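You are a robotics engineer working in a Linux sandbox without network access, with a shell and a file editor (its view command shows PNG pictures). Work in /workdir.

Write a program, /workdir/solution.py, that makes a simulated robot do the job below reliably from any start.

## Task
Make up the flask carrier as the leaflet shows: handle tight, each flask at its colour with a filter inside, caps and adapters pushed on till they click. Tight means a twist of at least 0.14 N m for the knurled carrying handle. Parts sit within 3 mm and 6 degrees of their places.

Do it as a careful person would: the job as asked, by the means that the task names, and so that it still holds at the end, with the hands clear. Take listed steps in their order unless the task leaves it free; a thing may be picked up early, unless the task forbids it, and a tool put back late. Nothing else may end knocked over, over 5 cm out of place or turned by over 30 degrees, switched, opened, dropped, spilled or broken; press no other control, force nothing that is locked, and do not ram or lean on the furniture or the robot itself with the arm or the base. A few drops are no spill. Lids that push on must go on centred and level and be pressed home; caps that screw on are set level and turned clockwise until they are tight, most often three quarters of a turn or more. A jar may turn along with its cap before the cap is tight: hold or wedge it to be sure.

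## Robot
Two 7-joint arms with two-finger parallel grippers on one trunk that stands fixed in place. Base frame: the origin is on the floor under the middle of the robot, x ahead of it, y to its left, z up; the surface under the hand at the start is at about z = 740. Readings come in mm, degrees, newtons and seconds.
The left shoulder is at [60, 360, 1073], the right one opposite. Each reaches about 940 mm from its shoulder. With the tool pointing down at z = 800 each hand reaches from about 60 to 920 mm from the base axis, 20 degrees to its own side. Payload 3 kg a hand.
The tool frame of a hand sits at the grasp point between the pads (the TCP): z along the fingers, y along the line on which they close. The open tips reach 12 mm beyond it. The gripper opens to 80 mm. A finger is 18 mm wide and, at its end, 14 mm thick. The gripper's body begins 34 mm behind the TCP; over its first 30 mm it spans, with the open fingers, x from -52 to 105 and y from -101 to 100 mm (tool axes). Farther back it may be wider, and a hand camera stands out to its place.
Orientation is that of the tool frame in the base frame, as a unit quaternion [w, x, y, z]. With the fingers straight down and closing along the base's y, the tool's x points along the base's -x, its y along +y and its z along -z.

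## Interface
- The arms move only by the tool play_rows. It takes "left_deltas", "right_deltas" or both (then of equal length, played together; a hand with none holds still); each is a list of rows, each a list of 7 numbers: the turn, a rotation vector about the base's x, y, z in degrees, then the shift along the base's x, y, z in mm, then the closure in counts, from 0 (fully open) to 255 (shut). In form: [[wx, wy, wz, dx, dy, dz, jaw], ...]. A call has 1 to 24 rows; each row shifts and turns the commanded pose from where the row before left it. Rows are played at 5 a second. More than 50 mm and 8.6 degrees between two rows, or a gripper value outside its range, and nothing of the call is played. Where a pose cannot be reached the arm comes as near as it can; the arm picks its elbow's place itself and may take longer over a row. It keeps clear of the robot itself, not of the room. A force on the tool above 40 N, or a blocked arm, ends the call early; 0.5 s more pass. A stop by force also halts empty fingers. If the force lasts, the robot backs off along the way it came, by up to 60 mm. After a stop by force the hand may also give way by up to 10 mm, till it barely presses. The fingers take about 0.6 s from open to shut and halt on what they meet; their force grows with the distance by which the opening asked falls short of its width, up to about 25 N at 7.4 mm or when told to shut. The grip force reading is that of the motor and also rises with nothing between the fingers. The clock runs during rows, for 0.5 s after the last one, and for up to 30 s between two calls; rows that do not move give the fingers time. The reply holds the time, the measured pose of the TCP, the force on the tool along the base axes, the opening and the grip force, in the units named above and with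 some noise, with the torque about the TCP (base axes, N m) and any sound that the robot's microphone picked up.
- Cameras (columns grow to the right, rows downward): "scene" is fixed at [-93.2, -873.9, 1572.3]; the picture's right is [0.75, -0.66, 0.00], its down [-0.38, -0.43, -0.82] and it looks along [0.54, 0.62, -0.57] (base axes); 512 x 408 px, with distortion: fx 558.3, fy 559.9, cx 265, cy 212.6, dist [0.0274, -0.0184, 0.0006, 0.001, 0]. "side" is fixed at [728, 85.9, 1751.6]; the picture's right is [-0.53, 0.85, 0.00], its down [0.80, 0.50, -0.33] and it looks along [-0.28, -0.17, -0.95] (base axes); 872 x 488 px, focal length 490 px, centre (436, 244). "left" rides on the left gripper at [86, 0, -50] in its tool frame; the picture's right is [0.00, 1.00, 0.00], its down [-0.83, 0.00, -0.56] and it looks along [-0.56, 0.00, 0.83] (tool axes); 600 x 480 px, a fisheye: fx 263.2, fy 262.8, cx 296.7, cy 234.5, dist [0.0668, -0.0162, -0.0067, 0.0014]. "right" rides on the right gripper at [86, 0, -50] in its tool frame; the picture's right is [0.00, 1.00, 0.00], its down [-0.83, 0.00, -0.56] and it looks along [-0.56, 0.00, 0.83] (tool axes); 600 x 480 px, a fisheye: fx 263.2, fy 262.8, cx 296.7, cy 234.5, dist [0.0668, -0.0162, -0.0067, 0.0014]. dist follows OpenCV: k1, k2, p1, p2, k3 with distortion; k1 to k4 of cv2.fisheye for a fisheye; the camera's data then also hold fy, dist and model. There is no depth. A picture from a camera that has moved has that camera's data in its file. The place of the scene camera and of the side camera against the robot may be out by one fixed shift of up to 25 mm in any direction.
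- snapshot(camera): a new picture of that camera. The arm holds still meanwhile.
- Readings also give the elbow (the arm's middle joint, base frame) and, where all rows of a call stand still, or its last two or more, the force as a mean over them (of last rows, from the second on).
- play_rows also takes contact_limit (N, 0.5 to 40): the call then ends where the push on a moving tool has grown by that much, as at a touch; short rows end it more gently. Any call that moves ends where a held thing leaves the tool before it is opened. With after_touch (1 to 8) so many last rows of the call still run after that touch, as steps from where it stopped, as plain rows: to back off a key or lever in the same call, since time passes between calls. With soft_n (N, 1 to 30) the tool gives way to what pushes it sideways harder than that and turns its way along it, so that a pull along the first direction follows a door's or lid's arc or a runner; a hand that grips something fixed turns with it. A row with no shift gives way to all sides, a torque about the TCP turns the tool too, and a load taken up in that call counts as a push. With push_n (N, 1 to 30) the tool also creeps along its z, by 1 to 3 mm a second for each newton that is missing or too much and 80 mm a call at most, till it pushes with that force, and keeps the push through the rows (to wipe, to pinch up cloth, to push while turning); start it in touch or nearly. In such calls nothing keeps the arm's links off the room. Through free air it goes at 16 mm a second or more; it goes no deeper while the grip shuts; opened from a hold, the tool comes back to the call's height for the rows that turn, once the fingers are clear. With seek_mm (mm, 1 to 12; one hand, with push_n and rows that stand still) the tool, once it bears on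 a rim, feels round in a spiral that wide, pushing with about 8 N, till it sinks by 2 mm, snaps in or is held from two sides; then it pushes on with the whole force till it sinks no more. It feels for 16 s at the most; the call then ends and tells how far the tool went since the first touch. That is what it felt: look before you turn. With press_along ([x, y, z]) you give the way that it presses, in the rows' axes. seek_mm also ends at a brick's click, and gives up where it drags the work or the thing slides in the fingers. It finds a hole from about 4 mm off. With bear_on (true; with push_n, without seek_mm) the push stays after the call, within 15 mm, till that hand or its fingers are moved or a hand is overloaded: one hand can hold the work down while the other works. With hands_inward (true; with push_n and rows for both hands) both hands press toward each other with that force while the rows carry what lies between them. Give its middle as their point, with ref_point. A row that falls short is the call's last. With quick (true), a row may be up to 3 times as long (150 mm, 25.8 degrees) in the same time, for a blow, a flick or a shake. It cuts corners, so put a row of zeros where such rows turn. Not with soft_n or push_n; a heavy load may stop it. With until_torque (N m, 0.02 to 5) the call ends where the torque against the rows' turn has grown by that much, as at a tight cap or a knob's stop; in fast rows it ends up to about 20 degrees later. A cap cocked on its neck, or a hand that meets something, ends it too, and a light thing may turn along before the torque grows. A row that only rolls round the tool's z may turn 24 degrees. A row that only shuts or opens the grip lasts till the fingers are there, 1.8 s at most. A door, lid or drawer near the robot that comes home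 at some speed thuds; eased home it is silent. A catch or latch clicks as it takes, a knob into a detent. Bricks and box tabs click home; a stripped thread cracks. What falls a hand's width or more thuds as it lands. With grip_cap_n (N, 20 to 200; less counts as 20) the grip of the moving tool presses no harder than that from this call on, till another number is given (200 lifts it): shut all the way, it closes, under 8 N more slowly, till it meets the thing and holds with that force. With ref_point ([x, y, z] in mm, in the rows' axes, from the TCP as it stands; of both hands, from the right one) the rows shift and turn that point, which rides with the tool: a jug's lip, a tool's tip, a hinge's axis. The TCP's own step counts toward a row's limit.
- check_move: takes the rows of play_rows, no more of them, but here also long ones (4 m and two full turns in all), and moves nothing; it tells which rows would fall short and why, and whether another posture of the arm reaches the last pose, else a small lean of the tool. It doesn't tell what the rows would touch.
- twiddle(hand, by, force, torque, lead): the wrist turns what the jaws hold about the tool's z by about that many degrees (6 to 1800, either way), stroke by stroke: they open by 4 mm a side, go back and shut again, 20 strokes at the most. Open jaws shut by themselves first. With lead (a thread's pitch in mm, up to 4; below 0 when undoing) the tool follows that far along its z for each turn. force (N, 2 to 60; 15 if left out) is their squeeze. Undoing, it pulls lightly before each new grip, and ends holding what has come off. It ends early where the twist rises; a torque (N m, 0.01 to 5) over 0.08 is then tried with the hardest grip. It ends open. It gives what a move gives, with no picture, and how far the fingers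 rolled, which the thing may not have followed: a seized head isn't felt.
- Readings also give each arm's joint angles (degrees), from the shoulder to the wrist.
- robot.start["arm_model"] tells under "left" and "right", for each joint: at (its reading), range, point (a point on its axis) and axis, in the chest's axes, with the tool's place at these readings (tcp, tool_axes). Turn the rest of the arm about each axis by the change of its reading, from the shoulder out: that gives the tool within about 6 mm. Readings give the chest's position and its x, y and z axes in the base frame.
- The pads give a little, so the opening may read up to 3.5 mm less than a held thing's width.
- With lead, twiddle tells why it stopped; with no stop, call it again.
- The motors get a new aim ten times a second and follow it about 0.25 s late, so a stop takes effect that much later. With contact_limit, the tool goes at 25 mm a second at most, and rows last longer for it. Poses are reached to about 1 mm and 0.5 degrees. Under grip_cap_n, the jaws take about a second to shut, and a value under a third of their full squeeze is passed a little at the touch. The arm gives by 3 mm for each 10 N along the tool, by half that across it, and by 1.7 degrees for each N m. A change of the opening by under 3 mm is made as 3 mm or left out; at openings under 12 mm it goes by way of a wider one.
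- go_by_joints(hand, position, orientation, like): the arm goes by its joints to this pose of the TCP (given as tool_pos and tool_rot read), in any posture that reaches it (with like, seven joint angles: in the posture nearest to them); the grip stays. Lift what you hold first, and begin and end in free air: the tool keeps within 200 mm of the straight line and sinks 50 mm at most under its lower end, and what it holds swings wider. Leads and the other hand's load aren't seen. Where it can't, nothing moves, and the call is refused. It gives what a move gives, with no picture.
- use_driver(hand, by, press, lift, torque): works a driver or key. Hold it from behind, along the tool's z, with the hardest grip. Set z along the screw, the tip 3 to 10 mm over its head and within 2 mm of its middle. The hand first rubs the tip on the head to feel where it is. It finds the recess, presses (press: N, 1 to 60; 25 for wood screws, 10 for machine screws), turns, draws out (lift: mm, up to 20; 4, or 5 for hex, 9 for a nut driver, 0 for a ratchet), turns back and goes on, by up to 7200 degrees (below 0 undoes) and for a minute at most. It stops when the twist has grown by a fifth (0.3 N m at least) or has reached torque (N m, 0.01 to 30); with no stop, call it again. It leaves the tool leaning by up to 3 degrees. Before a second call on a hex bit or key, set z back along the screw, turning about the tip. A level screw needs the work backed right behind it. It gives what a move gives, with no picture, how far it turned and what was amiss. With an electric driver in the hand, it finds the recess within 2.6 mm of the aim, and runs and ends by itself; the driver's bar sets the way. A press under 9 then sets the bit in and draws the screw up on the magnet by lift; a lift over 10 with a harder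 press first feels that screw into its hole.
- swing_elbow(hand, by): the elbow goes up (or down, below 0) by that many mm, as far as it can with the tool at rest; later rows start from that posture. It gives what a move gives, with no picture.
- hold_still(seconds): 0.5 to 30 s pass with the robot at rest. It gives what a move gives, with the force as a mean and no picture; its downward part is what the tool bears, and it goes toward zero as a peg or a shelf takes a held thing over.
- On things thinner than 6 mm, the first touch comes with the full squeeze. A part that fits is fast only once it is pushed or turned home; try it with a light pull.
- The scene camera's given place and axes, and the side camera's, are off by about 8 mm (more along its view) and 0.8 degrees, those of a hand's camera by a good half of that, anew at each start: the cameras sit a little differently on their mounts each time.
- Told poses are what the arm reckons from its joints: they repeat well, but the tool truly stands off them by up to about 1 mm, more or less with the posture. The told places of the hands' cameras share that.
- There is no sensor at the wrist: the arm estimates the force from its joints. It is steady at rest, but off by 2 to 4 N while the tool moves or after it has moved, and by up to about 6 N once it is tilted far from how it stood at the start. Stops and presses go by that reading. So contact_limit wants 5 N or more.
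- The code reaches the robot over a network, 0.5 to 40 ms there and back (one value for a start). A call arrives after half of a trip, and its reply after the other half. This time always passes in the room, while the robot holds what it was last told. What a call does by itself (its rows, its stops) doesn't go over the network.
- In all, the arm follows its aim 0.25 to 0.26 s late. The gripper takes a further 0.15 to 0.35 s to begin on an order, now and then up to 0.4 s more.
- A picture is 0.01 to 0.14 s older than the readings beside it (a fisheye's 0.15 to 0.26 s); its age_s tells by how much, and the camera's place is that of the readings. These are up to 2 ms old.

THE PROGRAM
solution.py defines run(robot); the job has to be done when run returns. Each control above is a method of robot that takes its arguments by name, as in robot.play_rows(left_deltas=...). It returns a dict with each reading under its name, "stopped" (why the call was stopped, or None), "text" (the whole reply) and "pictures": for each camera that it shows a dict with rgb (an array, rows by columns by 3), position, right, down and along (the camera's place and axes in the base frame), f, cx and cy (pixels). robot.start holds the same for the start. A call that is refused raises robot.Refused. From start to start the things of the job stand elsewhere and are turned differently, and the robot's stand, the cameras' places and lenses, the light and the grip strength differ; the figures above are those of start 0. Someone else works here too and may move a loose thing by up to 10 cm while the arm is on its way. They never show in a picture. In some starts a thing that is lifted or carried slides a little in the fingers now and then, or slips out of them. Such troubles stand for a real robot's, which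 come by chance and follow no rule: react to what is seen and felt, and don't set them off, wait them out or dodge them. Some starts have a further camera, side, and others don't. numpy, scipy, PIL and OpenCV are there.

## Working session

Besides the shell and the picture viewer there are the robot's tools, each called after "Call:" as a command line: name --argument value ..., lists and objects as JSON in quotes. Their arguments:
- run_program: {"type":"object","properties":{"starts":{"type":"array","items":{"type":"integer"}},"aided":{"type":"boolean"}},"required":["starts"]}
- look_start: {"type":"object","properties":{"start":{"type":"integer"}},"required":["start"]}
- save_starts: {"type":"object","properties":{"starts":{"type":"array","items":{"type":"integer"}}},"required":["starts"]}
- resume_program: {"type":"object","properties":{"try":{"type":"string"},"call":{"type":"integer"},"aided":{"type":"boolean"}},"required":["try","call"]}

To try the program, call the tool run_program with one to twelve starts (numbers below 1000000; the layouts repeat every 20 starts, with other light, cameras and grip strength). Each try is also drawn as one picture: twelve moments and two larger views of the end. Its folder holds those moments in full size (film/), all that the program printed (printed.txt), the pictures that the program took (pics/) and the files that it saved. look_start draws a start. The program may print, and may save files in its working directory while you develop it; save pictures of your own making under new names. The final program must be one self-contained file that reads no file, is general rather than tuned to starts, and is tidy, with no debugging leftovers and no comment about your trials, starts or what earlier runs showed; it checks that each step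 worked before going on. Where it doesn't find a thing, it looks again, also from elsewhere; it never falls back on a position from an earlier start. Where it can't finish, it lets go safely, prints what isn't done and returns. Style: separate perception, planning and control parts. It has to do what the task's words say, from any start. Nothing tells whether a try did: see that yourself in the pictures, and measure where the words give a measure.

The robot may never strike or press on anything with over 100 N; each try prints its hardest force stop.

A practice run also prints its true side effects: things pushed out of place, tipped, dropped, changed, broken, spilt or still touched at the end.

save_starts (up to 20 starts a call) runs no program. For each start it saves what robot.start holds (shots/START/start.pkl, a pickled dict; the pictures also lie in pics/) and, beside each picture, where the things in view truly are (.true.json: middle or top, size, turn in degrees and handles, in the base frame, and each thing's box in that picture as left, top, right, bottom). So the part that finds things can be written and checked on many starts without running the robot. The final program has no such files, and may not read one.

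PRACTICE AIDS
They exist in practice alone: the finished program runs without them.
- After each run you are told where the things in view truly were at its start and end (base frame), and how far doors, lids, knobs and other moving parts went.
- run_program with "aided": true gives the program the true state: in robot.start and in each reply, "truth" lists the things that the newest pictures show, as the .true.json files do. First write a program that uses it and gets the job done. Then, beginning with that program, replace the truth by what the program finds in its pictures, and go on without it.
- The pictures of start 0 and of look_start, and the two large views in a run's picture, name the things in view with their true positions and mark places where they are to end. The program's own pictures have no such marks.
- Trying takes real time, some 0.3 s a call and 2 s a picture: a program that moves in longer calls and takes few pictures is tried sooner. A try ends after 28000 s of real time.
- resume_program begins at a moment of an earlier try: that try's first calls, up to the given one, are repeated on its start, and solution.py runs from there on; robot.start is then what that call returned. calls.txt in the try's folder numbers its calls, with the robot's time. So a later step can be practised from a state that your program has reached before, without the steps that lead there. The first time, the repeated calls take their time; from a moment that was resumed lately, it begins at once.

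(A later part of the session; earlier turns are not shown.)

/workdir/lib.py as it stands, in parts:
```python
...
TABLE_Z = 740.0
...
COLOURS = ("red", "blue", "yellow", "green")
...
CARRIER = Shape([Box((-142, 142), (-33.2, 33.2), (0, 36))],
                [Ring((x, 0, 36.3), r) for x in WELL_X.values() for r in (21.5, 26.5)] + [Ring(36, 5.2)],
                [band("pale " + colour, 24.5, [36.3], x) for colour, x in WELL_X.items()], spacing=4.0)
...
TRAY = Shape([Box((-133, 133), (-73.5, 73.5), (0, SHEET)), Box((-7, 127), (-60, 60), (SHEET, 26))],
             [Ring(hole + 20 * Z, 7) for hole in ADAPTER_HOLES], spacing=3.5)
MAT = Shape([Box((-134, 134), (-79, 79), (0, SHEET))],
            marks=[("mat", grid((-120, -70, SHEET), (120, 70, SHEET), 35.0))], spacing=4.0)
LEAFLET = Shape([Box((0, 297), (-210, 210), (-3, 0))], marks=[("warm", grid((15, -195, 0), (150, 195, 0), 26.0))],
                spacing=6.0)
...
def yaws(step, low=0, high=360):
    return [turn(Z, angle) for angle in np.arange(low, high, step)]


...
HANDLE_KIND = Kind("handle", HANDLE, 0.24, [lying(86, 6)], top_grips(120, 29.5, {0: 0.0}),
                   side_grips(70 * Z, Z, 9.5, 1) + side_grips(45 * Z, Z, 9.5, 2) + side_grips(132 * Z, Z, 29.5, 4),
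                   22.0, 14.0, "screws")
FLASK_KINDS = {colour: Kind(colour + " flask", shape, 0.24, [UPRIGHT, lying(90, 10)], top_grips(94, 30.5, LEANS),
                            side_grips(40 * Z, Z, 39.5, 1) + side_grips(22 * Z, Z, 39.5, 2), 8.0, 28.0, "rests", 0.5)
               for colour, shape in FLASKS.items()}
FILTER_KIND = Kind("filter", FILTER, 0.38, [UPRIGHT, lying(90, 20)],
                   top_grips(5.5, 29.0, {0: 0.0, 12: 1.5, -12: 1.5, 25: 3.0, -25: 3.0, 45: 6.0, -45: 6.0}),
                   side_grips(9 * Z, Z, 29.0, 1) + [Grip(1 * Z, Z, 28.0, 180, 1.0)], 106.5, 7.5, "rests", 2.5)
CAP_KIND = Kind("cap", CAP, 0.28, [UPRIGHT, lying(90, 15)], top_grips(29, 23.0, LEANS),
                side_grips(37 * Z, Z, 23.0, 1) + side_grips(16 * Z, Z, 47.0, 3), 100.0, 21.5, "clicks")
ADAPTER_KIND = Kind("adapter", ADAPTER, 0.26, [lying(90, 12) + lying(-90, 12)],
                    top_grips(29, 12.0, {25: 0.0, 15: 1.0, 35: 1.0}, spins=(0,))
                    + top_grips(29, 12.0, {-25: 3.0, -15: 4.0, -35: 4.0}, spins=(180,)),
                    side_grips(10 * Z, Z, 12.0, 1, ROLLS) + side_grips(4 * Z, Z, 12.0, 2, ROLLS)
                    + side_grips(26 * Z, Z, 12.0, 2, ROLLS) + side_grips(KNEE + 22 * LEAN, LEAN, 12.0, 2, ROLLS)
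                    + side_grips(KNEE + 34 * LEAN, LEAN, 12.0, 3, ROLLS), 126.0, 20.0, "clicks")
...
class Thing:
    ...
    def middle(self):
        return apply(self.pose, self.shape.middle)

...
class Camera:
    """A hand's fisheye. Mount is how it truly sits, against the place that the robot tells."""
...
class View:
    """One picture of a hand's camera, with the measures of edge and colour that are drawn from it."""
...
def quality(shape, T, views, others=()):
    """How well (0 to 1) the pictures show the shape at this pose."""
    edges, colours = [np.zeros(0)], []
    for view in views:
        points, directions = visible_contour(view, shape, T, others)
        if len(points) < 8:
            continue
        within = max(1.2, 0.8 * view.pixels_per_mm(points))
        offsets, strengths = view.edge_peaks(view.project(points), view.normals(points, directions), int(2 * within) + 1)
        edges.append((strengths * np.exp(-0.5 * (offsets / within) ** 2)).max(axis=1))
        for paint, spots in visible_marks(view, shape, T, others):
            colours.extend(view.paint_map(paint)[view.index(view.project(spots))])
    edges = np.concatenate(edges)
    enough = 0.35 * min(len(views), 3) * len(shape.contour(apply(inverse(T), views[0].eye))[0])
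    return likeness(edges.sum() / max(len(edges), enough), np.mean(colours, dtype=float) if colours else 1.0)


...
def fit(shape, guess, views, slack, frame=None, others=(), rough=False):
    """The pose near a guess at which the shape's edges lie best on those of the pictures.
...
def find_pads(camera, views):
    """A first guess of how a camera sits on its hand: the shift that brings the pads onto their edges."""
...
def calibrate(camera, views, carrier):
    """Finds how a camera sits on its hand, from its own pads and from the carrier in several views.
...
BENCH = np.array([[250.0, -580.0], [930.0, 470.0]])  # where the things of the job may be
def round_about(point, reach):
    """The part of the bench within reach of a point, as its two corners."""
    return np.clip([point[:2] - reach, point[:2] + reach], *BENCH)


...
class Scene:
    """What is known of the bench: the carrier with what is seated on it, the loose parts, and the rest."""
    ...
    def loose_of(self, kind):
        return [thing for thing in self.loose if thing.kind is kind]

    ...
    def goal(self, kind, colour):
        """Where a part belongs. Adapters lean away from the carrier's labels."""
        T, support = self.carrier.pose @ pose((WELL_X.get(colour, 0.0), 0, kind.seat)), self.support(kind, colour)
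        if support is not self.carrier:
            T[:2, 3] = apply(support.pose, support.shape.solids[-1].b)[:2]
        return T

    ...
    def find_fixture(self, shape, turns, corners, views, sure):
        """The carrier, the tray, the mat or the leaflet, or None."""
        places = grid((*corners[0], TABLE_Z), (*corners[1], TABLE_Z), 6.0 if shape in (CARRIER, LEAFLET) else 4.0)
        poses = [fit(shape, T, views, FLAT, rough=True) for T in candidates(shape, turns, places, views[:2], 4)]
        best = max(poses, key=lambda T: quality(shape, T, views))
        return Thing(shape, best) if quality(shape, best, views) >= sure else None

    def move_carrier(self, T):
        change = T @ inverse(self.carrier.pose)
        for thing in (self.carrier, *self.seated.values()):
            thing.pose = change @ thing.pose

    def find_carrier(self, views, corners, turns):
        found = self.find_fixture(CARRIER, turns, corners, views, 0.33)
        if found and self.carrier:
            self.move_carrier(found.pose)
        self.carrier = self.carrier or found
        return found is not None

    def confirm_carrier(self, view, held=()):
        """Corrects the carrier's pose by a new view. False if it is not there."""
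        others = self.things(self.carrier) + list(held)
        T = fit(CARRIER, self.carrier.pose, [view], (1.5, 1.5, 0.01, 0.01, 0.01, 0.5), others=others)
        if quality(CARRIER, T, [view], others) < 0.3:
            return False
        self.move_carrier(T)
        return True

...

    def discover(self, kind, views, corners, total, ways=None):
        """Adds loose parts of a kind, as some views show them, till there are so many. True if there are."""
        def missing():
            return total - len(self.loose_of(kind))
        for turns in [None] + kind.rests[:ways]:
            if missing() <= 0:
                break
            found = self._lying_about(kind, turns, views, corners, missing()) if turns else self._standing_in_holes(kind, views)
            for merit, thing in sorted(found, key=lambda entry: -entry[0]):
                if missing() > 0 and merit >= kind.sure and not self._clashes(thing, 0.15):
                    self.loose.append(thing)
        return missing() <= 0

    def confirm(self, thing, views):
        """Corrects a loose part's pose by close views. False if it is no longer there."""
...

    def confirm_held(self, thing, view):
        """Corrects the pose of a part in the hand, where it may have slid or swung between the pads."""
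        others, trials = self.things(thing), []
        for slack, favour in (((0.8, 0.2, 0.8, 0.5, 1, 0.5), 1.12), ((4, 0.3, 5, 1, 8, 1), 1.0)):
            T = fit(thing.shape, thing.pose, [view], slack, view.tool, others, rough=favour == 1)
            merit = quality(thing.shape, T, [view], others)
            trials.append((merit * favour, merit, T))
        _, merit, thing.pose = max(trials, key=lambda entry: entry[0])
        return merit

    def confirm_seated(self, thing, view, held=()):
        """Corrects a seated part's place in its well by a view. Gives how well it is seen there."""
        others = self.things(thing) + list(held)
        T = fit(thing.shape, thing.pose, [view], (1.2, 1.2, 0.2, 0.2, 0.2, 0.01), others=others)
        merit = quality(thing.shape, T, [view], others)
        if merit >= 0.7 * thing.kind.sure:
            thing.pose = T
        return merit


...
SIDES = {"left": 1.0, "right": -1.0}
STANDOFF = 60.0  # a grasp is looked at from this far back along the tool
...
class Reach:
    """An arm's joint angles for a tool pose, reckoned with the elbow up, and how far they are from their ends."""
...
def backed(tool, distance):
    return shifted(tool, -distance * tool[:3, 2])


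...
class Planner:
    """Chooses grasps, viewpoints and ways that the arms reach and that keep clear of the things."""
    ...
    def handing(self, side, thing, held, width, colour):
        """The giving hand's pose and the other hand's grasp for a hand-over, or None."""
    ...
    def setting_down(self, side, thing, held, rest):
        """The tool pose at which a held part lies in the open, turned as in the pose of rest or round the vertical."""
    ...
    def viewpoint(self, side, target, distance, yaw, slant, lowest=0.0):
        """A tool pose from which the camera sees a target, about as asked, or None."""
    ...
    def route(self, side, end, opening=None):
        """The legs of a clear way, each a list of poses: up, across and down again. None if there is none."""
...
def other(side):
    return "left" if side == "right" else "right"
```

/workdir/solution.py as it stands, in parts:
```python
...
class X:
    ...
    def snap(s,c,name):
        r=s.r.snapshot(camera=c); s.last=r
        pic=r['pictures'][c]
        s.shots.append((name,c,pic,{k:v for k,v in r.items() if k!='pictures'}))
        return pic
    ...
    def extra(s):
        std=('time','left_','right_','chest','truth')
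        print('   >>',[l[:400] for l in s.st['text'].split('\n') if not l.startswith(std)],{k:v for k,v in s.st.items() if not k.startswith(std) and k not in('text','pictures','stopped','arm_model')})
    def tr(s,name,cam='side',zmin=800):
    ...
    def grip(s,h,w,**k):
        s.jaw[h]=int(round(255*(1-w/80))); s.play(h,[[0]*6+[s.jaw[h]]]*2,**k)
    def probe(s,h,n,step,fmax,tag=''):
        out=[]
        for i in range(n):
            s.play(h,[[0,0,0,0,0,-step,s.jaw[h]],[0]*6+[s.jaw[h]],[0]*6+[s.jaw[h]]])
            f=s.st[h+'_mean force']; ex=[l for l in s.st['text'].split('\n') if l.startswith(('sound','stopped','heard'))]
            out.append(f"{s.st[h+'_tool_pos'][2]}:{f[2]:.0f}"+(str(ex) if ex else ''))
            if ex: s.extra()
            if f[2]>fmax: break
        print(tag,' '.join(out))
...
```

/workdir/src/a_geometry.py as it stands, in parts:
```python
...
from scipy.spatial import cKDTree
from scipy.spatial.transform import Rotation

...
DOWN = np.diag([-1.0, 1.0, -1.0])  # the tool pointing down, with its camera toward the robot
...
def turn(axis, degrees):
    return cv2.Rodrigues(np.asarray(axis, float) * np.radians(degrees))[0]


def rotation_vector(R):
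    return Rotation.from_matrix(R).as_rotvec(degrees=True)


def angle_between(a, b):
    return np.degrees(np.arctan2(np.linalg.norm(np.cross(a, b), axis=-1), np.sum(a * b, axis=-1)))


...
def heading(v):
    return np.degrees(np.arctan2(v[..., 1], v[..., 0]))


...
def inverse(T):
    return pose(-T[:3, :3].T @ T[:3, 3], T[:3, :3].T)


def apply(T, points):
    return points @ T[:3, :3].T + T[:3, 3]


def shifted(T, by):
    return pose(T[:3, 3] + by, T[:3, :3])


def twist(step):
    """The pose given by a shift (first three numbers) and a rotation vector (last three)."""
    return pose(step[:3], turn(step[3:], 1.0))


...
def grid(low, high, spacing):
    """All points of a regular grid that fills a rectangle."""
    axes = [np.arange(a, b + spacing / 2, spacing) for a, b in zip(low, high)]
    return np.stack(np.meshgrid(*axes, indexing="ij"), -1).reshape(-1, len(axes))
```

```bash
cd /workdir; df -h . | tail -1
sed -i 's/^from scipy.spatial.transform import Rotation$/from scipy.spatial.transform import Rotation, Slerp/' src/a_geometry.py
cat >> src/a_geometry.py <<'E'
E
python3 - <<'E'
import re
p='/workdir/src/a_geometry.py'; s=open(p).read()
s=s.replace('''def twist(step):''','''def close(A, B, mm, degrees):
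    return np.linalg.norm(A[:3, 3] - B[:3, 3]) < mm and np.linalg.norm(rotation_vector(A[:3, :3] @ B[:3, :3].T)) < degrees


def twist(step):''')
open(p,'w').write(s)
E
cat > src/f_control.py <<'E'
# ======================================================================================
# Control
# ======================================================================================

STILL = np.zeros(6)  # a row that does not move
GIVE = 0.3  # mm by which the arm gives along the tool for each newton
TIGHT = 0.14  # N m


class Setback(Exception):
    """A move or a step did not end as planned."""


class Link:
    """The robot, with its newest readings."""

    def __init__(self, robot):
        self.robot, self.readings = robot, robot.start

    def call(self, control, **arguments):
        try:
            self.readings = getattr(self.robot, control)(**arguments)
        except self.robot.Refused as refusal:
            raise Setback(f"the robot refused {control}: {refusal}") from refusal
        return self.readings["stopped"]


def rows_along(start, poses, stride):
    """Rows of turn and shift that lead from one pose through others, gently at both ends."""
    path = np.array([start, *poses])
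    places, turns = path[:, :3, 3], Rotation.from_matrix(path[:, :3, :3])
    efforts = np.maximum(np.linalg.norm(np.diff(places, axis=0), axis=1) / stride,
                         np.degrees((turns[1:] * turns[:-1].inv()).magnitude()) / 7.5)
    marks = np.cumsum([0, *(efforts + 1e-6)])
    paces = np.ones(int(np.ceil(marks[-1] + 1.2)) if marks[-1] > 0.2 else 1)
    paces[[0, -1]] = 0.4
    stations = np.minimum(np.cumsum([0, *paces]) / paces.sum() * marks[-1], marks[-1])
    places = np.column_stack([np.interp(stations, marks, column) for column in places.T])
    turns = Slerp(marks, turns)(stations)
    return list(np.hstack([(turns[1:] * turns[:-1].inv()).as_rotvec(degrees=True), np.diff(places, axis=0)]))


class Arm:
    """One arm with its hand and its camera. While it holds a part, held is that part's pose in the tool frame."""

    def __init__(self, link, side):
        start = link.readings
        self.link, self.side = link, side
        self.reach = Reach(side, start["arm_model"][side], np.array(start["chest position"]))
        self.camera = Camera(start["pictures"][side])
        self.jaw = 0
        self.part = self.grip = self.held = None

    def reading(self, name):
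        return np.array(self.link.readings[f"{self.side}_{name}"], float)

    @property
    def pose(self):
        return pose(self.reading("tool_pos"), Rotation.from_quat(np.roll(self.reading("tool_rot"), -1)).as_matrix())

    @property
    def opening(self):
        return float(self.reading("gripper_width"))

    def look(self):
        picture = self.link.robot.snapshot(camera=self.side)["pictures"][self.side]
        return View(self.camera, picture, self.pose, self.opening)

    def play(self, steps, **options):
        """Plays rows of turn and shift, and keeps track of the part in the hand. Gives why they were stopped, or None."""
        for first in range(0, len(steps), 24):
            rows = [[*map(float, step), self.jaw] for step in steps[first:first + 24]]
            stopped = self.link.call("play_rows", **{self.side + "_deltas": rows}, **options)
            if self.part:
                self.part.pose = self.pose @ self.held
                if stopped:
                    self.link.call("hold_still", seconds=0.8)
                if self.opening < 0.5 * self.grip.width:
                    self.part = None
                    raise Setback("the part slipped out of the hand")
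            if stopped:
                return stopped
        return None

    def follow(self, legs, stride=45.0):
        """Goes along legs, each a list of poses, and makes sure that the last pose is reached."""
        stride, start, end, steps = min(stride, 35.0) if self.part else stride, self.pose, legs[-1][-1], []
        for leg in legs:
            if not close(start, leg[-1], 0.2, 0.1):
                steps += rows_along(start, leg, stride)
                start = leg[-1]
        stopped = self.play(steps + [STILL])
        if not stopped and not close(self.pose, end, 3, 1.5):
            stopped = self.play(rows_along(self.pose, [end], 15.0) + [STILL])
        if stopped or not close(self.pose, end, 3, 1.5):
            raise Setback(f"the {self.side} arm did not get there: {stopped or 'it fell short'}")

    def move(self, end, stride=25.0):
        self.follow([[end]], stride)

    def settle(self, end):
        """Goes to a pose close by, as exactly as the arm can."""
        for _ in range(3):
            if not close(self.pose, end, 0.45, 0.25):
                self.move(end, 15.0)

    def creep(self, end):
        """Goes slowly to a pose, or till the hand touches something. Gives how far from the pose it ends."""
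        if self.play(rows_along(self.pose, [end], 8.0), contact_limit=8.0):
            return np.linalg.norm(self.pose[:3, 3] - end[:3, 3])
        return 0.0

    def set_jaws(self, opening):
        """Asks for an opening; the fingers follow during the next rows."""
        self.jaw = int(round(255 * (1 - min(opening, 80.0) / 80)))

    def shut(self):
        self.set_jaws(0.0)
        self.play([STILL] * 3)

    def let_go(self, opening):
        self.part = None
        self.set_jaws(opening)
        self.play([STILL] * 3)

    def take(self, part, grasp):
        """From the standoff, goes round a part and shuts the fingers on it."""
        standoff = backed(grasp.tool, STANDOFF)
        self.set_jaws(grasp.opening)
        self.move(standoff)
        self.move(backed(grasp.tool, 28.0))
        self.settle(backed(grasp.tool, 28.0))
        short = self.creep(grasp.tool)
        if short < 3:
            self.move(backed(grasp.tool, short + 1) if short else grasp.tool)
            self.shut()
            if -5.5 < self.opening - grasp.grip.width < 3.5:
                self.part, self.grip = part, grasp.grip
                self.held = inverse(backed(grasp.tool, short + 1) if short else grasp.tool) @ part.pose
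                return
        found = f"the fingers shut to {self.opening:.0f} mm" if short < 3 else f"the hand touched {short:.0f} mm early"
        self.let_go(grasp.opening)
        self.move(standoff)
        raise Setback(found)

    def feel(self, down):
        """Goes down by a small step. Gives the upward force on the tool there."""
        self.play([np.array([0, 0, 0, 0, 0, -down]), STILL, STILL])
        return self.reading("mean force")[2]

    def lower(self, depth, entry, lowest, force):
        """Feeds the held part step by step toward its seat, which lies so deep below.

        It ends where the part is as low as asked or bears with the force asked, or gently where it fails to enter.
        Gives its height over the seat, and whether it clicked there. The load is taken off again.
        """
        seat, clicked = self.pose[2, 3] - depth, False
        unloaded, load = self.feel(1.5), 0.0
        for _ in range(50):
            height = self.pose[2, 3] - seat
            entering = height > entry - 4
            if height < lowest + 0.4 or load > min(force, 9.0 if entering else 14.0 if clicked else force):
                break
            step = 1.2 if load > 7 or height < max(lowest, 0) + 4 else 2.0 if entering or load > 4 else 3.5
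            load = self.feel(min(step, height - lowest)) - unloaded
            clicked |= "snap" in self.link.readings.get("heard", "") and self.pose[2, 3] - seat < 6
        if load > 3:
            self.feel(-GIVE * (load - 2))
        return height, clicked

    def twist_felt(self):
        """The torque about the vertical, as a mean of several readings."""
        readings = []
        for _ in range(10):
            self.play([STILL])
            readings.append(self.reading("torque")[2])
        return np.mean(readings)

    def screw_down(self):
        """Turns the held handle clockwise till it is tight, and lets it go. Gives the twist that it last bore."""
        width, twist_borne = self.grip.width, 0.0
        self.part = None
        for _ in range(3):
            if self.link.call("twiddle", hand=self.side, by=1080, force=20, torque=0.2, lead=1.5):
                break
        for _ in range(4):
            self.shut()
            self.play([np.array([0, 0, -2.5, 0, 0, 0])] * 10, until_torque=0.22)
            loaded = self.twist_felt()
            self.let_go(width + 12)
            twist_borne = loaded - self.twist_felt()
            if twist_borne > TIGHT + 0.04:
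                break
        return twist_borne


E
cat > src/g_job.py <<'E'
# ======================================================================================
# The job
# ======================================================================================

STEPS = ([(HANDLE_KIND, None)] + [(FLASK_KINDS[colour], colour) for colour in COLOURS]
         + [(kind, colour) for kind in (FILTER_KIND, CAP_KIND, ADAPTER_KIND) for colour in COLOURS])
ATTEMPTS = 10
OVERVIEW = pose((520, 0, 1010), DOWN)


def step_name(kind, colour):
    return f"{kind.name} at {colour}" if colour else kind.name


class Job:
    def __init__(self, robot):
        self.link = Link(robot)
        self.arms = {side: Arm(self.link, side) for side in SIDES}
        self.scene = Scene()
        self.planner = Planner(self.scene, self.arms)
        self.last_seen = {}  # by kind: where a part of it was when it went missing

    # ---- getting about

    def go(self, arm, end, opening=None):
        legs = self.planner.route(arm.side, end, opening)
        if legs is None:
            raise Setback(f"no clear way for the {arm.side} hand")
        if opening:
            arm.set_jaws(opening)
        arm.follow(legs)

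    def park(self, arm):
        rest = pose((400, 520 * SIDES[arm.side], 1080), DOWN)
        if not close(arm.pose, rest, 10, 10):
            self.go(arm, rest)

    def travel(self, arm, end, opening=None):
        """Takes a hand to a pose, with the other arm out of the way."""
        self.park(self.arms[other(arm.side)])
        self.go(arm, end, opening)

    def look_at(self, arm, target, distance, angles, lowest=0.0):
        """Views of a point from those of some directions, each a yaw and a slant, that the arm can take up."""
        self.park(self.arms[other(arm.side)])
        views = []
        for yaw, slant in angles:
            tool = self.planner.viewpoint(arm.side, target, distance, yaw, slant, lowest)
            if tool is not None:
                self.go(arm, tool, None if arm.part else 80.0)
                views.append(arm.look())
        return views

    def arm_near(self, point):
        return self.arms["left" if point[1] > 0 else "right"]

    # ---- finding things

    def survey(self):
        """Finds the carrier, how each camera sits on its hand, and the things on either side of the carrier."""
        scene, start = self.scene, self.link.readings
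        first = {side: View(arm.camera, start["pictures"][side], arm.pose, arm.opening) for side, arm in self.arms.items()}
        for side, sign in (("right", -1), ("left", 1)):
            arm = self.arms[side]
            self.travel(arm, OVERVIEW)
            overview = arm.look()
            find_pads(arm.camera, [overview, first[side]])
            self.locate_carrier(arm, [overview])
            centre = scene.carrier.pose[:3, 3]
            scene.leaflet = scene.leaflet or scene.find_fixture(
                LEAFLET, [R @ turn(Y, -60) for R in yaws(5, -25, 26)],
                centre[:2] + np.array([[170, -160], [430, 160]]), [overview], 0.25)
            views = self.look_at(arm, scene.carrier.middle, 290, [(-70 * sign, 30)], 950)
            aside = np.array([centre[0] + 10, 0.8 * centre[1] + 270 * sign, TABLE_Z])
            views += self.look_at(arm, aside, 320, [(0, 25), (0, 0), (-80 * sign, 30)], 950)
            scene.move_carrier(calibrate(arm.camera, [overview] + views, scene.carrier.pose))
            self.take_stock(views[-3:] + [overview], aside)
        for kind in dict(STEPS):
            self.search(kind, thorough=False)

    def take_stock(self, views, spot):
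        """Finds the tray with its parts, or else the mat with its own, round a spot."""
        scene, middles = self.scene, round_about(spot, 130)
        tray = None if scene.tray else scene.find_fixture(TRAY, yaws(2.5, -20, 21), middles, views, 0.33)
        if tray:
            scene.tray, kinds = tray, (HANDLE_KIND, FILTER_KIND, ADAPTER_KIND)
        else:
            scene.mat = scene.mat or scene.find_fixture(MAT, yaws(2.5, -20, 21), middles, views, 0.2)
            kinds = (CAP_KIND, *FLASK_KINDS.values())
        for kind in kinds:
            scene.discover(kind, views, round_about(tray.middle if tray else spot, 210), self.unused(kind))

    def locate_carrier(self, arm, views):
        """Finds the carrier in these views, or else in new ones from above the middle of the bench."""
        spots = grid((480, -150, TABLE_Z), (680, 150, TABLE_Z), 150.0)
        for spot in [None, *spots]:
            views = views if spot is None else self.look_at(arm, spot, 340, [(0, 15)], 1000)
            if views and self.scene.find_carrier(views, np.array([[380, -230], [780, 230]]), yaws(4)):
                return
        raise Setback("the carrier was not found")

    def unused(self, kind):
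        """How many parts of a kind should be lying loose."""
        open_steps = [step for step in STEPS if step[0] is kind and step not in self.scene.seated]
        return len(open_steps) - sum(bool(arm.part) and arm.part.kind is kind for arm in self.arms.values())

    def search(self, kind, thorough):
        """Looks for the missing parts of a kind: where one was last seen, then at other spots of the bench."""
        scene = self.scene
        home = (scene.mat if kind is CAP_KIND or kind in FLASK_KINDS.values() else scene.tray) or scene.carrier
        start = self.last_seen.get(kind, home.middle)
        spots = [start + offset for offset in ((0, 0, 0), (130, 0, 0), (-130, 0, 0))]
        if thorough:
            spots += sorted(grid((370, -440, 0), (770, 360, 0), 200.0), key=lambda spot: np.linalg.norm((spot - start)[:2]))
        for spot in spots:
            if len(scene.loose_of(kind)) >= self.unused(kind):
                return
            spot = np.array([*np.clip(spot[:2], *BENCH), TABLE_Z])
            arm = self.arm_near(spot)
            views = self.look_at(arm, spot, 270, [(0, 5), (-70 * SIDES[arm.side], 30), (40 * SIDES[arm.side], 30)], 930)
            if len(views) > 1:
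                scene.discover(kind, views, round_about(spot, 140), self.unused(kind))

    def lose(self, thing):
        """Notes that a part is no longer where it was."""
        self.last_seen[thing.kind] = thing.middle
        if thing in self.scene.loose:
            self.scene.loose.remove(thing)

    # ---- handling parts

    def choose(self, kind, colour):
        """The loose part of a kind that is easiest to bring to a well, with its plan."""
        self.search(kind, thorough=not self.scene.loose_of(kind))
        things = self.scene.loose_of(kind)
        for least in (1.2, -0.5):
            for group in ([thing for thing in things if thing.tilt < 45], [thing for thing in things if thing.tilt >= 45]):
                plans = [(thing, self.planner.plan(thing, colour, sides_for(thing), least=least)) for thing in group]
                plans = [(thing, plan) for thing, plan in plans if plan]
                if plans:
                    return min(plans, key=lambda entry: entry[1].cost)
        for thing in things:
            self.lose(thing)
        raise Setback("no way to take it was found" if things else "it was not found")

    def pick(self, kind, colour):
        """Takes a loose part and lifts it. Gives the arm that holds it."""
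        thing, plan = self.choose(kind, colour)
        arm, views = self.arms[plan.pick.side], []
        if thing.tilt > 10:
            facing = heading(-plan.pick.tool[:3, 0])
            views = self.look_at(arm, thing.middle, 170, [(facing - 70 * np.sign(facing), 30)])
        for _ in range(3):
            self.travel(arm, backed(plan.pick.tool, STANDOFF), plan.pick.opening)
            views = views[-1:] + [arm.look()]
            if not self.scene.confirm(thing, views):
                self.lose(thing)
                raise Setback("it is no longer where it was seen")
            plan = (self.planner.plan(thing, colour, [arm.side], arm.pose)
                    or self.planner.plan(thing, colour, [arm.side], arm.pose, -0.5))
            if plan is None:
                raise Setback("it lies otherwise than it seemed to")
            if close(backed(plan.pick.tool, STANDOFF), arm.pose, 12, 8):
                break
        else:
            self.travel(arm, backed(plan.pick.tool, STANDOFF), plan.pick.opening)
        self.lose(thing)
        arm.take(thing, plan.pick)
        out = shifted(arm.pose, 24 * (thing.pose[:3, 2] if thing.in_hole else Z))
        thing.in_hole = False
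        arm.follow([[out, shifted(out, 30 * Z)]], 14.0)
        return arm

    def check_hold(self, arm, view):
        """Corrects by a view how the part sits in the hand."""
        self.scene.confirm_held(arm.part, view)
        arm.held = inverse(arm.pose) @ arm.part.pose

    def seating(self, arm, colour, present=None):
        """The tool pose at which the held part is in its place, or None if it is held in the wrong way for that."""
        kind = arm.part.kind
        found = arm.grip in kind.seating_grips and self.planner.seating(
            arm.side, kind, colour, arm.held, arm.grip.width, present, 1.0)
        return found[1] if found else None

    def line_up(self, arm, colour):
        """Brings the held part just over its place, looking at both on the way. Gives how deep below the seat lies."""
        scene, part = self.scene, arm.part
        support, tool = scene.support(part.kind, colour), self.seating(arm, colour)
        self.travel(arm, shifted(tool, (part.kind.entry + 45) * Z))
        for rise in (part.kind.entry + 12, part.kind.entry + 6):
            view = arm.look()
            self.check_hold(arm, view)
            if not scene.confirm_carrier(view, [part]):
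                arm.move(shifted(arm.pose, 60 * Z))
                self.locate_carrier(arm, self.look_at(arm, scene.carrier.middle, 340, [(0, 15)], 1000))
                raise Setback("the carrier was not where it had been")
            if support is not scene.carrier:
                scene.confirm_seated(support, view, [part])
            tool = self.seating(arm, colour, arm.pose)
            if tool is None:
                arm.move(shifted(arm.pose, 40 * Z))
                raise Setback("it has shifted in the hand")
            arm.move(shifted(tool, rise * Z))
        arm.settle(shifted(tool, rise * Z))
        return arm.pose[2, 3] - tool[2, 3]

    def seat(self, arm, colour):
        """Puts the held part in its place and fastens it."""
        scene, part, kind, width = self.scene, arm.part, arm.part.kind, arm.grip.width
        depth = self.line_up(arm, colour)
        hover = arm.pose
        lowest, force, slack = {"rests": (kind.spare, 5.0, 2.5), "clicks": (-4.0, 20.0, 6.0),
                                "screws": (2.0, 3.5, 7.5)}[kind.fastening]
        height, clicked = arm.lower(depth, kind.entry, lowest, force)
        if height > max(lowest, 0) + slack:
            arm.move(shifted(hover, 10 * Z), 10.0)
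            raise Setback(f"it stuck {height:.0f} mm above its seat")
        twist_borne = arm.screw_down() if kind.fastening == "screws" else None
        arm.let_go(width + 9)
        arm.move(backed(arm.pose, STANDOFF))
        part.pose = scene.goal(kind, colour)
        scene.seated[kind, colour] = part
        merit = scene.confirm_seated(part, arm.look())
        print(f"  height {height:.1f} clicked {clicked} twist {twist_borne} merit {merit:.2f}")

    def hand_over(self, giver, colour):
        """Passes the held part to the other hand in a grip that can seat it. Gives that arm, or None if it can't be."""
        part, taker = giver.part, self.arms[other(giver.side)]
        self.check_hold(giver, giver.look())
        meeting = self.planner.handing(giver.side, part, giver.held, giver.grip.width, colour)
        if meeting is None:
            return None
        giving, grasp = meeting
        on_part = inverse(giving @ giver.held) @ grasp.tool
        self.travel(giver, giving)
        self.go(taker, backed(grasp.tool, STANDOFF + 50), grasp.opening)
        for _ in range(2):
            taker.move(backed(part.pose @ on_part, STANDOFF))
            self.scene.confirm_held(part, giver.look(), taker.look())
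            giver.held = inverse(giver.pose) @ part.pose
        grasp.tool = part.pose @ on_part
        try:
            taker.take(part, grasp)
        except Setback:
            taker.move(backed(taker.pose, 60))
            raise
        giver.let_go(giver.grip.width + 12)
        giver.move(backed(giver.pose, STANDOFF + 50))
        return taker

    def set_down(self, arm):
        """Lays the held part down in the open, to be taken anew."""
        part = arm.part
        tool = self.planner.setting_down(arm.side, part, arm.held, part.pose)
        if tool is None:
            raise Setback("no place was found to set it down")
        self.travel(arm, shifted(tool, 30 * Z))
        arm.creep(tool)
        arm.let_go(arm.grip.width + 18)
        self.scene.loose.append(part)
        arm.move(backed(arm.pose, STANDOFF))

    def attempt(self, kind, colour):
        """Takes a step a stage further: picks its part up if need be, and seats it or changes the grip on it."""
        arm = next((arm for arm in self.arms.values() if arm.part), None) or self.pick(kind, colour)
        part = arm.part
        try:
            if self.seating(arm, colour) is not None:
                self.seat(arm, colour)
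            elif self.hand_over(arm, colour) is None:
                self.set_down(arm)
        except Setback:
            if not any(arm.part for arm in self.arms.values()) and part not in self.scene.things():
                self.lose(part)
            raise

    def do_step(self, kind, colour):
        for _ in range(ATTEMPTS):
            try:
                self.attempt(kind, colour)
            except Setback as setback:
                print(f"{step_name(kind, colour)}: {setback}")
            if (kind, colour) in self.scene.seated:
                print(f"{step_name(kind, colour)}: done")
                return
        raise Setback(f"the {step_name(kind, colour)} could not be put in place")

    def finish(self):
        """Lays down what is still held and takes both hands clear."""
        for arm in self.arms.values():
            try:
                if arm.part:
                    self.set_down(arm)
                self.park(arm)
            except Setback as setback:
                print(f"While taking the {arm.side} hand clear: {setback}")


def sides_for(thing):
    return ("left", "right") if thing.middle[1] > 0 else ("right", "left")


def run(robot):
    job = Job(robot)
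    try:
        job.survey()
        for step in STEPS:
            job.do_step(*step)
    except Setback as setback:
        print(f"Stopping: {setback}")
    job.finish()
    left = [step_name(*step) for step in STEPS if step not in job.scene.seated]
    print("Not done: " + ", ".join(left) if left else "The carrier is made up.")
E
python3 - <<'E'
p='/workdir/src/d_scene.py'; s=open(p).read()
s=s.replace('''    def confirm_held(self, thing, view):''','''    def confirm_held(self, thing, *views):''')
s=s.replace('''"""Corrects the pose of a part in the hand, where it may have slid or swung between the pads."""''','''"""Corrects the pose of a part that may have slid or swung between the pads. The first view is its hand's."""''')
s=s.replace('''T = fit(thing.shape, thing.pose, [view], slack, view.tool, others, rough=favour == 1)
            merit = quality(thing.shape, T, [view], others)''','''T = fit(thing.shape, thing.pose, views, slack, views[0].tool, others, rough=favour == 1)
            merit = quality(thing.shape, T, views, others)''')
open(p,'w').write(s)
E
printf '\n\n' >> src/e_planning.py
cat > src/z_debug.py <<'E'


# ---------------- development only ----------------
import pickle, io, time, sys, traceback, copy
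RESUME = None      # (run folder, index of saved state)
ONLY = None        # stop after so many steps
_G = {}
def _names():
    out = {}
    def add(name, v):
        if isinstance(v, (Kind, Shape, Grip)): out.setdefault(id(v), (name, v))
        if isinstance(v, Kind):
            for i, g in enumerate(v.seating_grips + v.other_grips): add(f"{name}.g{i}", g)
    for k, v in list(globals().items()):
        if k.isupper():
            if isinstance(v, dict):
                for kk, vv in v.items(): add(f"{k}.{kk}", vv)
            else: add(k, v)
    return out
def _dumps(obj):
    names = _names(); f = io.BytesIO()
    class P(pickle.Pickler):
        def persistent_id(s, o):
            if id(o) in names: return names[id(o)][0]
            if isinstance(o, type) and globals().get(o.__name__) is o: return 'class:' + o.__name__
    P(f).dump(obj); return f.getvalue()
def _loads(b):
    names = dict(_names().values())
    class U(pickle.Unpickler):
        def persistent_load(s, n): return globals()[n[6:]] if n.startswith('class:') else names[n]
    return U(io.BytesIO(b)).load()
def _state(job):
    return _dumps(dict(scene=vars(job.scene), job={k: v for k, v in vars(job).items() if k not in ('link', 'arms', 'scene', 'planner')},
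                       arms={s: dict(mount=a.camera.mount, jaw=a.jaw, part=a.part, grip=a.grip, held=a.held) for s, a in job.arms.items()}))
def _restore(job, b):
    st = _loads(b); vars(job.scene).update(st['scene']); vars(job).update(st['job'])
    for s, d in st['arms'].items():
        job.arms[s].camera.mount = d.pop('mount'); vars(job.arms[s]).update(d)
def _strip(r):
    r = dict(r); r['pictures'] = {c: {k: v for k, v in p.items() if k != 'rgb'} for c, p in r.get('pictures', {}).items()}; r.pop('text', None); return r
class _Spy:
    def __init__(s, robot, start):
        s.r, s.start, s.Refused, s.log, s.states, s.truth, s.t, s.base = robot, start, robot.Refused, [], [], start.get('truth', []), start.get('time', 0), 0
    def __getattr__(s, name):
        def f(**k):
            try: r = getattr(s.r, name)(**k)
            except s.Refused as e:
                s.log.append((name, k, str(e))); raise
            s.log.append((name, k, _strip(r))); s.t = r.get('time', s.t)
            if name == 'snapshot': s.truth = r.get('truth', []); _watch(s)
            if r.get('stopped') or r.get('heard'): _say(f"[{name}] stopped={str(r.get('stopped'))[:150]} heard={r.get('heard')}")
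            return r
        return f
def _say(*a): print(f"   #{_G['spy'].base + len(_G['spy'].log)} t{_G['spy'].t:.0f}", *a)
def _watch(s): pass
_KEY = {'handle': 'handle', 'filter': 'filter', 'cap': 'rubber cap', 'adapter': 'adapter'}
def _true(thing):
    n = thing.kind.name if thing.kind else 'carrier'
    key = _KEY.get(n, n.replace(' flask', '-taped'))
    ts = [t for t in _G['spy'].truth if key in t['name']]
    return min(ts, key=lambda t: np.linalg.norm(np.array(t['centre']) - thing.middle)) if ts else None
def _err(thing):
    t = _true(thing); s = f"at {np.round(thing.middle, 1)} tilt {thing.tilt:.1f}"
    if t: s += f" | err {np.round(thing.middle - t['centre'], 1)} true tilt {t.get('tilt')}"
    return s
def _wrap(cls, name, after=None, before=None):
    old = getattr(cls, name)
    def new(self, *a, **k):
        if before: before(self, *a, **k)
        t = time.process_time(); r = old(self, *a, **k)
        if after: after(self, r, time.process_time() - t, *a, **k)
        return r
    setattr(cls, name, new)
def _save():
    s = _G['spy']
    if not _G.get('offline'): pickle.dump(dict(start=_strip(s.start), log=s.log, states=s.states, base=s.base, start_rgb={h: s.start['pictures'][h]['rgb'] for h in SIDES}), open('log.pkl', 'wb'))
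def _before_attempt(job, kind, colour):
    s = _G['spy']; s.states.append((s.base + len(s.log), step_name(kind, colour), _state(job))); _say(f"== state {len(s.states) - 1}: {step_name(kind, colour)}")
def _after_survey(job, r, dt):
    _G['spy'].truth = _G['spy'].start.get('truth', [])
    _say(f"survey cpu {dt:.0f}", {s: np.round(a.camera.mount[:3, 3], 1).tolist() for s, a in job.arms.items()}, 'fixtures', [t and np.round(t.middle).tolist() for t in (job.scene.tray, job.scene.mat, job.scene.leaflet)])
    for t in [job.scene.carrier] + job.scene.loose: print('      ', t.kind.name if t.kind else 'carrier', 'hole' * t.in_hole, _err(t))
def _g(p): return f"{p.side} tilt {p.grip.tilt} pt {np.round(p.grip.point)} depth {p.grip.depth} open {p.opening} yaw {heading(-p.tool[:3, 0]):.0f} lean {angle_between(p.tool[:3, 2], -Z):.0f} cost {p.cost:.1f}"
def _hook():
    _wrap(Job, 'attempt', before=_before_attempt)
    _wrap(Job, 'survey', _after_survey)
    _wrap(Job, 'choose', lambda j, r, dt, *a: _say(f"choose {dt:.1f}s {r[1].then} {_g(r[1].pick)}"))
    _wrap(Scene, 'confirm', lambda sc, r, dt, th, vs: _say(f"confirm {r} q {quality(th.shape, th.pose, vs, sc.things(th)):.2f}", _err(th)))
    _wrap(Scene, 'confirm_held', lambda sc, r, dt, th, *v: _say(f"held q {r:.2f} moved {np.round(apply(inverse(v[0].tool), th.middle) - apply(inverse(v[0].tool), _G['m']), 1)}", _err(th)), lambda sc, th, *v: _G.update(m=th.middle))
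    _wrap(Scene, 'confirm_seated', lambda sc, r, dt, th, *v: _say(f"seated {th.kind.name} q {r:.2f}", _err(th)))
    _wrap(Scene, 'discover', lambda sc, r, dt, k, *a, **kw: _say(f"discover {k.name} {r} {len(sc.loose_of(k))} {dt:.0f}s") if not r or _G['spy'].states else None)
    _wrap(Scene, 'confirm_carrier', lambda sc, r, dt, v, h=(): _say(f"carrier {r} q {quality(CARRIER, sc.carrier.pose, [v], sc.things(sc.carrier) + list(h)):.2f} yaw {heading(sc.carrier.pose[:3, 0]):.1f}", _err(sc.carrier)))
    _wrap(Arm, 'take', lambda a, r, dt, p, g: _say(f"took w {a.opening} F {a.reading('finger_force')} {_g(g)}"))
    _wrap(Arm, 'feel', lambda a, r, dt, d: _G.setdefault('feel', []).append(f"{a.pose[2, 3]:.1f}:{r:.0f}" + '*' * bool(a.link.readings.get('heard'))))
    _wrap(Arm, 'lower', lambda a, r, dt, *k: _say('lower', np.round(r[0], 1), r[1], ' '.join(_G.pop('feel')), 'F', a.reading('mean force').round(1)))
    _wrap(Planner, 'handing', lambda p, r, dt, *a: _say(f"handing {dt:.1f}s", r and _g(r[1])) if r else None)
_run = run
def run(robot):
    np.set_printoptions(suppress=True, precision=1)
    start = robot.start
    if RESUME:
        old = pickle.load(open(f'/workdir/runs/{RESUME[0]}/log.pkl', 'rb')); n, name, blob = old['states'][RESUME[1]]
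        start = {**old['start'], **start, 'arm_model': old['start']['arm_model'], 'pictures': {h: dict(old['start']['pictures'][h], rgb=old['start_rgb'][h]) for h in SIDES}}
        last = [r for _, _, r in old['log'][:n - old['base']] if isinstance(r, dict) and 'left_tool_pos' in r]
        if last and 'left_tool_pos' not in robot.start: start.update({k: v for k, v in last[-1].items() if k != 'pictures'})
    spy = _G['spy'] = _Spy(robot, start)
    if RESUME:
        spy.base = n; Job.survey = lambda job: _restore(job, blob)
    do = Job.do_step
    def do_step(job, kind, colour):
        if (kind, colour) in job.scene.seated: return
        _G['n'] = _G.get('n', 0) + 1
        if ONLY is not None and _G['n'] > ONLY: raise Setback('enough')
        do(job, kind, colour)
    Job.do_step = do_step
    _hook(); t = time.process_time()
    try: _run(spy)
    except Exception:
        if _G.get('offline'): raise
        print(traceback.format_exc())
    _say(f"end cpu {time.process_time() - t:.0f}"); _save()
E
cat > build.sh <<'E'
#!/bin/bash
# build.sh final | build.sh dev ["python lines"]
cd /workdir
cat src/[a-h]_*.py > lib.py
cat lib.py src/z_debug.py > dbg.py
if [ "$1" = final ]; then cp lib.py solution.py; elif [ -n "$1" ]; then cp dbg.py solution.py; echo "$2" >> solution.py; fi
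true
E
./build.sh dev "ONLY=2"; python3 -c "import dbg"
```

```text
/dev/vda        252G  1.9G   80G   3% /
```

Call:
run_program --starts '[4]' --aided true

```text
start 4: the program ran to its end; ended at 339 s after 187 calls; force stops 0; side effects: none; picture: runs/013_start4/film.png
truly, at the start (base frame, mm): flask carrier middle [546.0, 7.0, 758.0], turned 7.0 degrees; red-taped flask middle [663.0, 328.0, 799.0], turned -91.0 degrees; white filter insert middle [440.0, -165.0, 753.0], turned -93.0 degrees; blue-taped flask middle [597.0, 329.0, 799.0], turned -91.0 degrees; white filter insert middle [436.0, -236.0, 753.0], turned -93.0 degrees; yellow-taped flask middle [662.0, 244.0, 799.0], turned -91.0 degrees; white filter insert middle [493.0, -124.0, 752.0], turned 31.0 degrees; green-taped flask middle [596.0, 245.0, 799.0], turned -91.0 degrees; white filter insert middle [491.0, -288.0, 751.0], turned 26.0 degrees; knurled carrying handle middle [655.0, -213.0, 824.0], turned -93.0 degrees; brown rubber cap middle [459.0, 331.0, 769.0], turned -91.0 degrees; angled steel adapter middle [576.0, -167.0, 790.0], turned -93.0 degrees; brown rubber cap middle [458.0, 247.0, 769.0], turned -91.0 degrees; angled steel adapter middle [571.0, -250.0, 790.0], turned -93.0 degrees; brown rubber cap middle [527.0, 330.0, 769.0], turned -91.0 degrees; angled steel adapter middle [638.0, -170.0, 790.0], turned -93.0 degrees
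truly, at the end (base frame, mm): flask carrier middle [544.0, 5.0, 758.0], turned 7.0 degrees; red-taped flask middle [436.0, -8.0, 801.0], turned -130.0 degrees; white filter insert middle [440.0, -165.0, 753.0], turned -93.0 degrees; blue-taped flask middle [597.0, 329.0, 799.0], turned -91.0 degrees; white filter insert middle [436.0, -236.0, 753.0], turned -93.0 degrees; yellow-taped flask middle [662.0, 244.0, 799.0], turned -91.0 degrees; white filter insert middle [493.0, -124.0, 752.0], turned 31.0 degrees; green-taped flask middle [596.0, 245.0, 799.0], turned -91.0 degrees; white filter insert middle [491.0, -288.0, 751.0], turned 26.0 degrees; knurled carrying handle middle [544.0, 5.0, 834.0], turned -68.0 degrees; brown rubber cap middle [459.0, 331.0, 769.0], turned -91.0 degrees; angled steel adapter middle [576.0, -167.0, 790.0], turned -93.0 degrees; brown rubber cap middle [458.0, 247.0, 769.0], turned -91.0 degrees; angled steel adapter middle [571.0, -250.0, 790.0], turned -93.0 degrees; brown rubber cap middle [527.0, 330.0, 769.0], turned -91.0 degrees; angled steel adapter middle [638.0, -170.0, 790.0], turned -93.0 degrees
 err [ 0.5  1.2 -0. ] true tilt 0
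   #53 t99 lower 3.4 False 913.9:-3 912.0:-3 909.6:-3 908.0:-3 905.6:-2 904.0:-2 900.3:-2 898.9:-3 898.9:-1 898.9:1 898.9:-1 F [ 3.   1.8 -1. ]
   #55 t212 [twiddle] stopped=the twist at the wrist rose to the torque asked for heard=None
   #57 t215 [play_rows] stopped=stopped in row 2 (right hand): the torque grew by the amount asked; the commanded pose is now the measured one heard=None
   #80 t233 [play_rows] stopped=stopped in row 3 (right hand): the torque grew by the amount asked; the commanded pose is now the measured one heard=None
   #103 t252 [play_rows] stopped=stopped in row 3 (right hand): the torque grew by the amount asked; the commanded pose is now the measured one heard=None
   #126 t271 [play_rows] stopped=stopped in row 2 (right hand): the torque grew by the amount asked; the commanded pose is now the measured one heard=None
   #150 t289 seated handle q 0.57 at [543.    7.6 833.8] tilt 0.0 | err [-1.   2.6 -0.2] true tilt 0
  height 3.4 clicked False twist -0.03400000000000002 merit 0.57
handle: done
   #150 t289 == state 1: red flask at red
   #150 t289 choose 0.1s seat left tilt 0 pt [  0.   0. 106.] depth 0.0 open 48.5 yaw -0 lean 0 cost 0.9
   #153 t296 confirm True q 0.54 at [663.9 328.3 798.7] tilt 0.1 | err [ 0.9  0.3 -0.3] true tilt 0
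   #161 t306 took w 30.5 F 22.4 left tilt 0 pt [  0.   0. 106.] depth 0.0 open 48.5 yaw -0 lean 0 cost 0.9
   #164 t312 held q 0.56 moved [-0.2 -0.2  0.6] at [439.8  -6.  873.8] tilt 0.3 | err [ 0.8  0.  -0.2] true tilt 0
   #164 t312 carrier True q 0.59 yaw 7.1 at [543.9   5.4 758. ] tilt 0.0 | err [-0.1  0.4 -0. ] true tilt 0
   #166 t314 held q 0.56 moved [0.2 0.2 0.2] at [436.   -7.9 840.5] tilt 0.4 | err [ 1.   0.1 -0.5] true tilt 0
   #166 t314 carrier True q 0.65 yaw 7.0 at [544.1   5.5 758. ] tilt 0.0 | err [ 0.1  0.5 -0. ] true tilt 0
   #183 t333 lower 0.2 False 887.3:2 885.2:2 882.9:2 880.7:2 879.0:2 877.2:2 873.8:1 869.9:1 866.4:1 863.6:1 859.3:-0 856.3:1 855.0:2 F [ 0.6 -0.1  1.8]
   #186 t335 seated red flask q 0.59 at [436.5  -8.3 801. ] tilt 0.0 | err [ 0.5 -0.3 -0. ] true tilt 0
  height 0.2 clicked False twist None merit 0.59
red flask at red: done
Stopping: enough
Not done: blue flask at blue, yellow flask at yellow, green flask at green, filter at red, filter at blue, filter at yellow, filter at green, cap at red, cap at blue, cap at yellow, cap at green, adapter at red, adapter at blue, adapter at yellow, adapter at green
   #187 t339 end cpu 28
```

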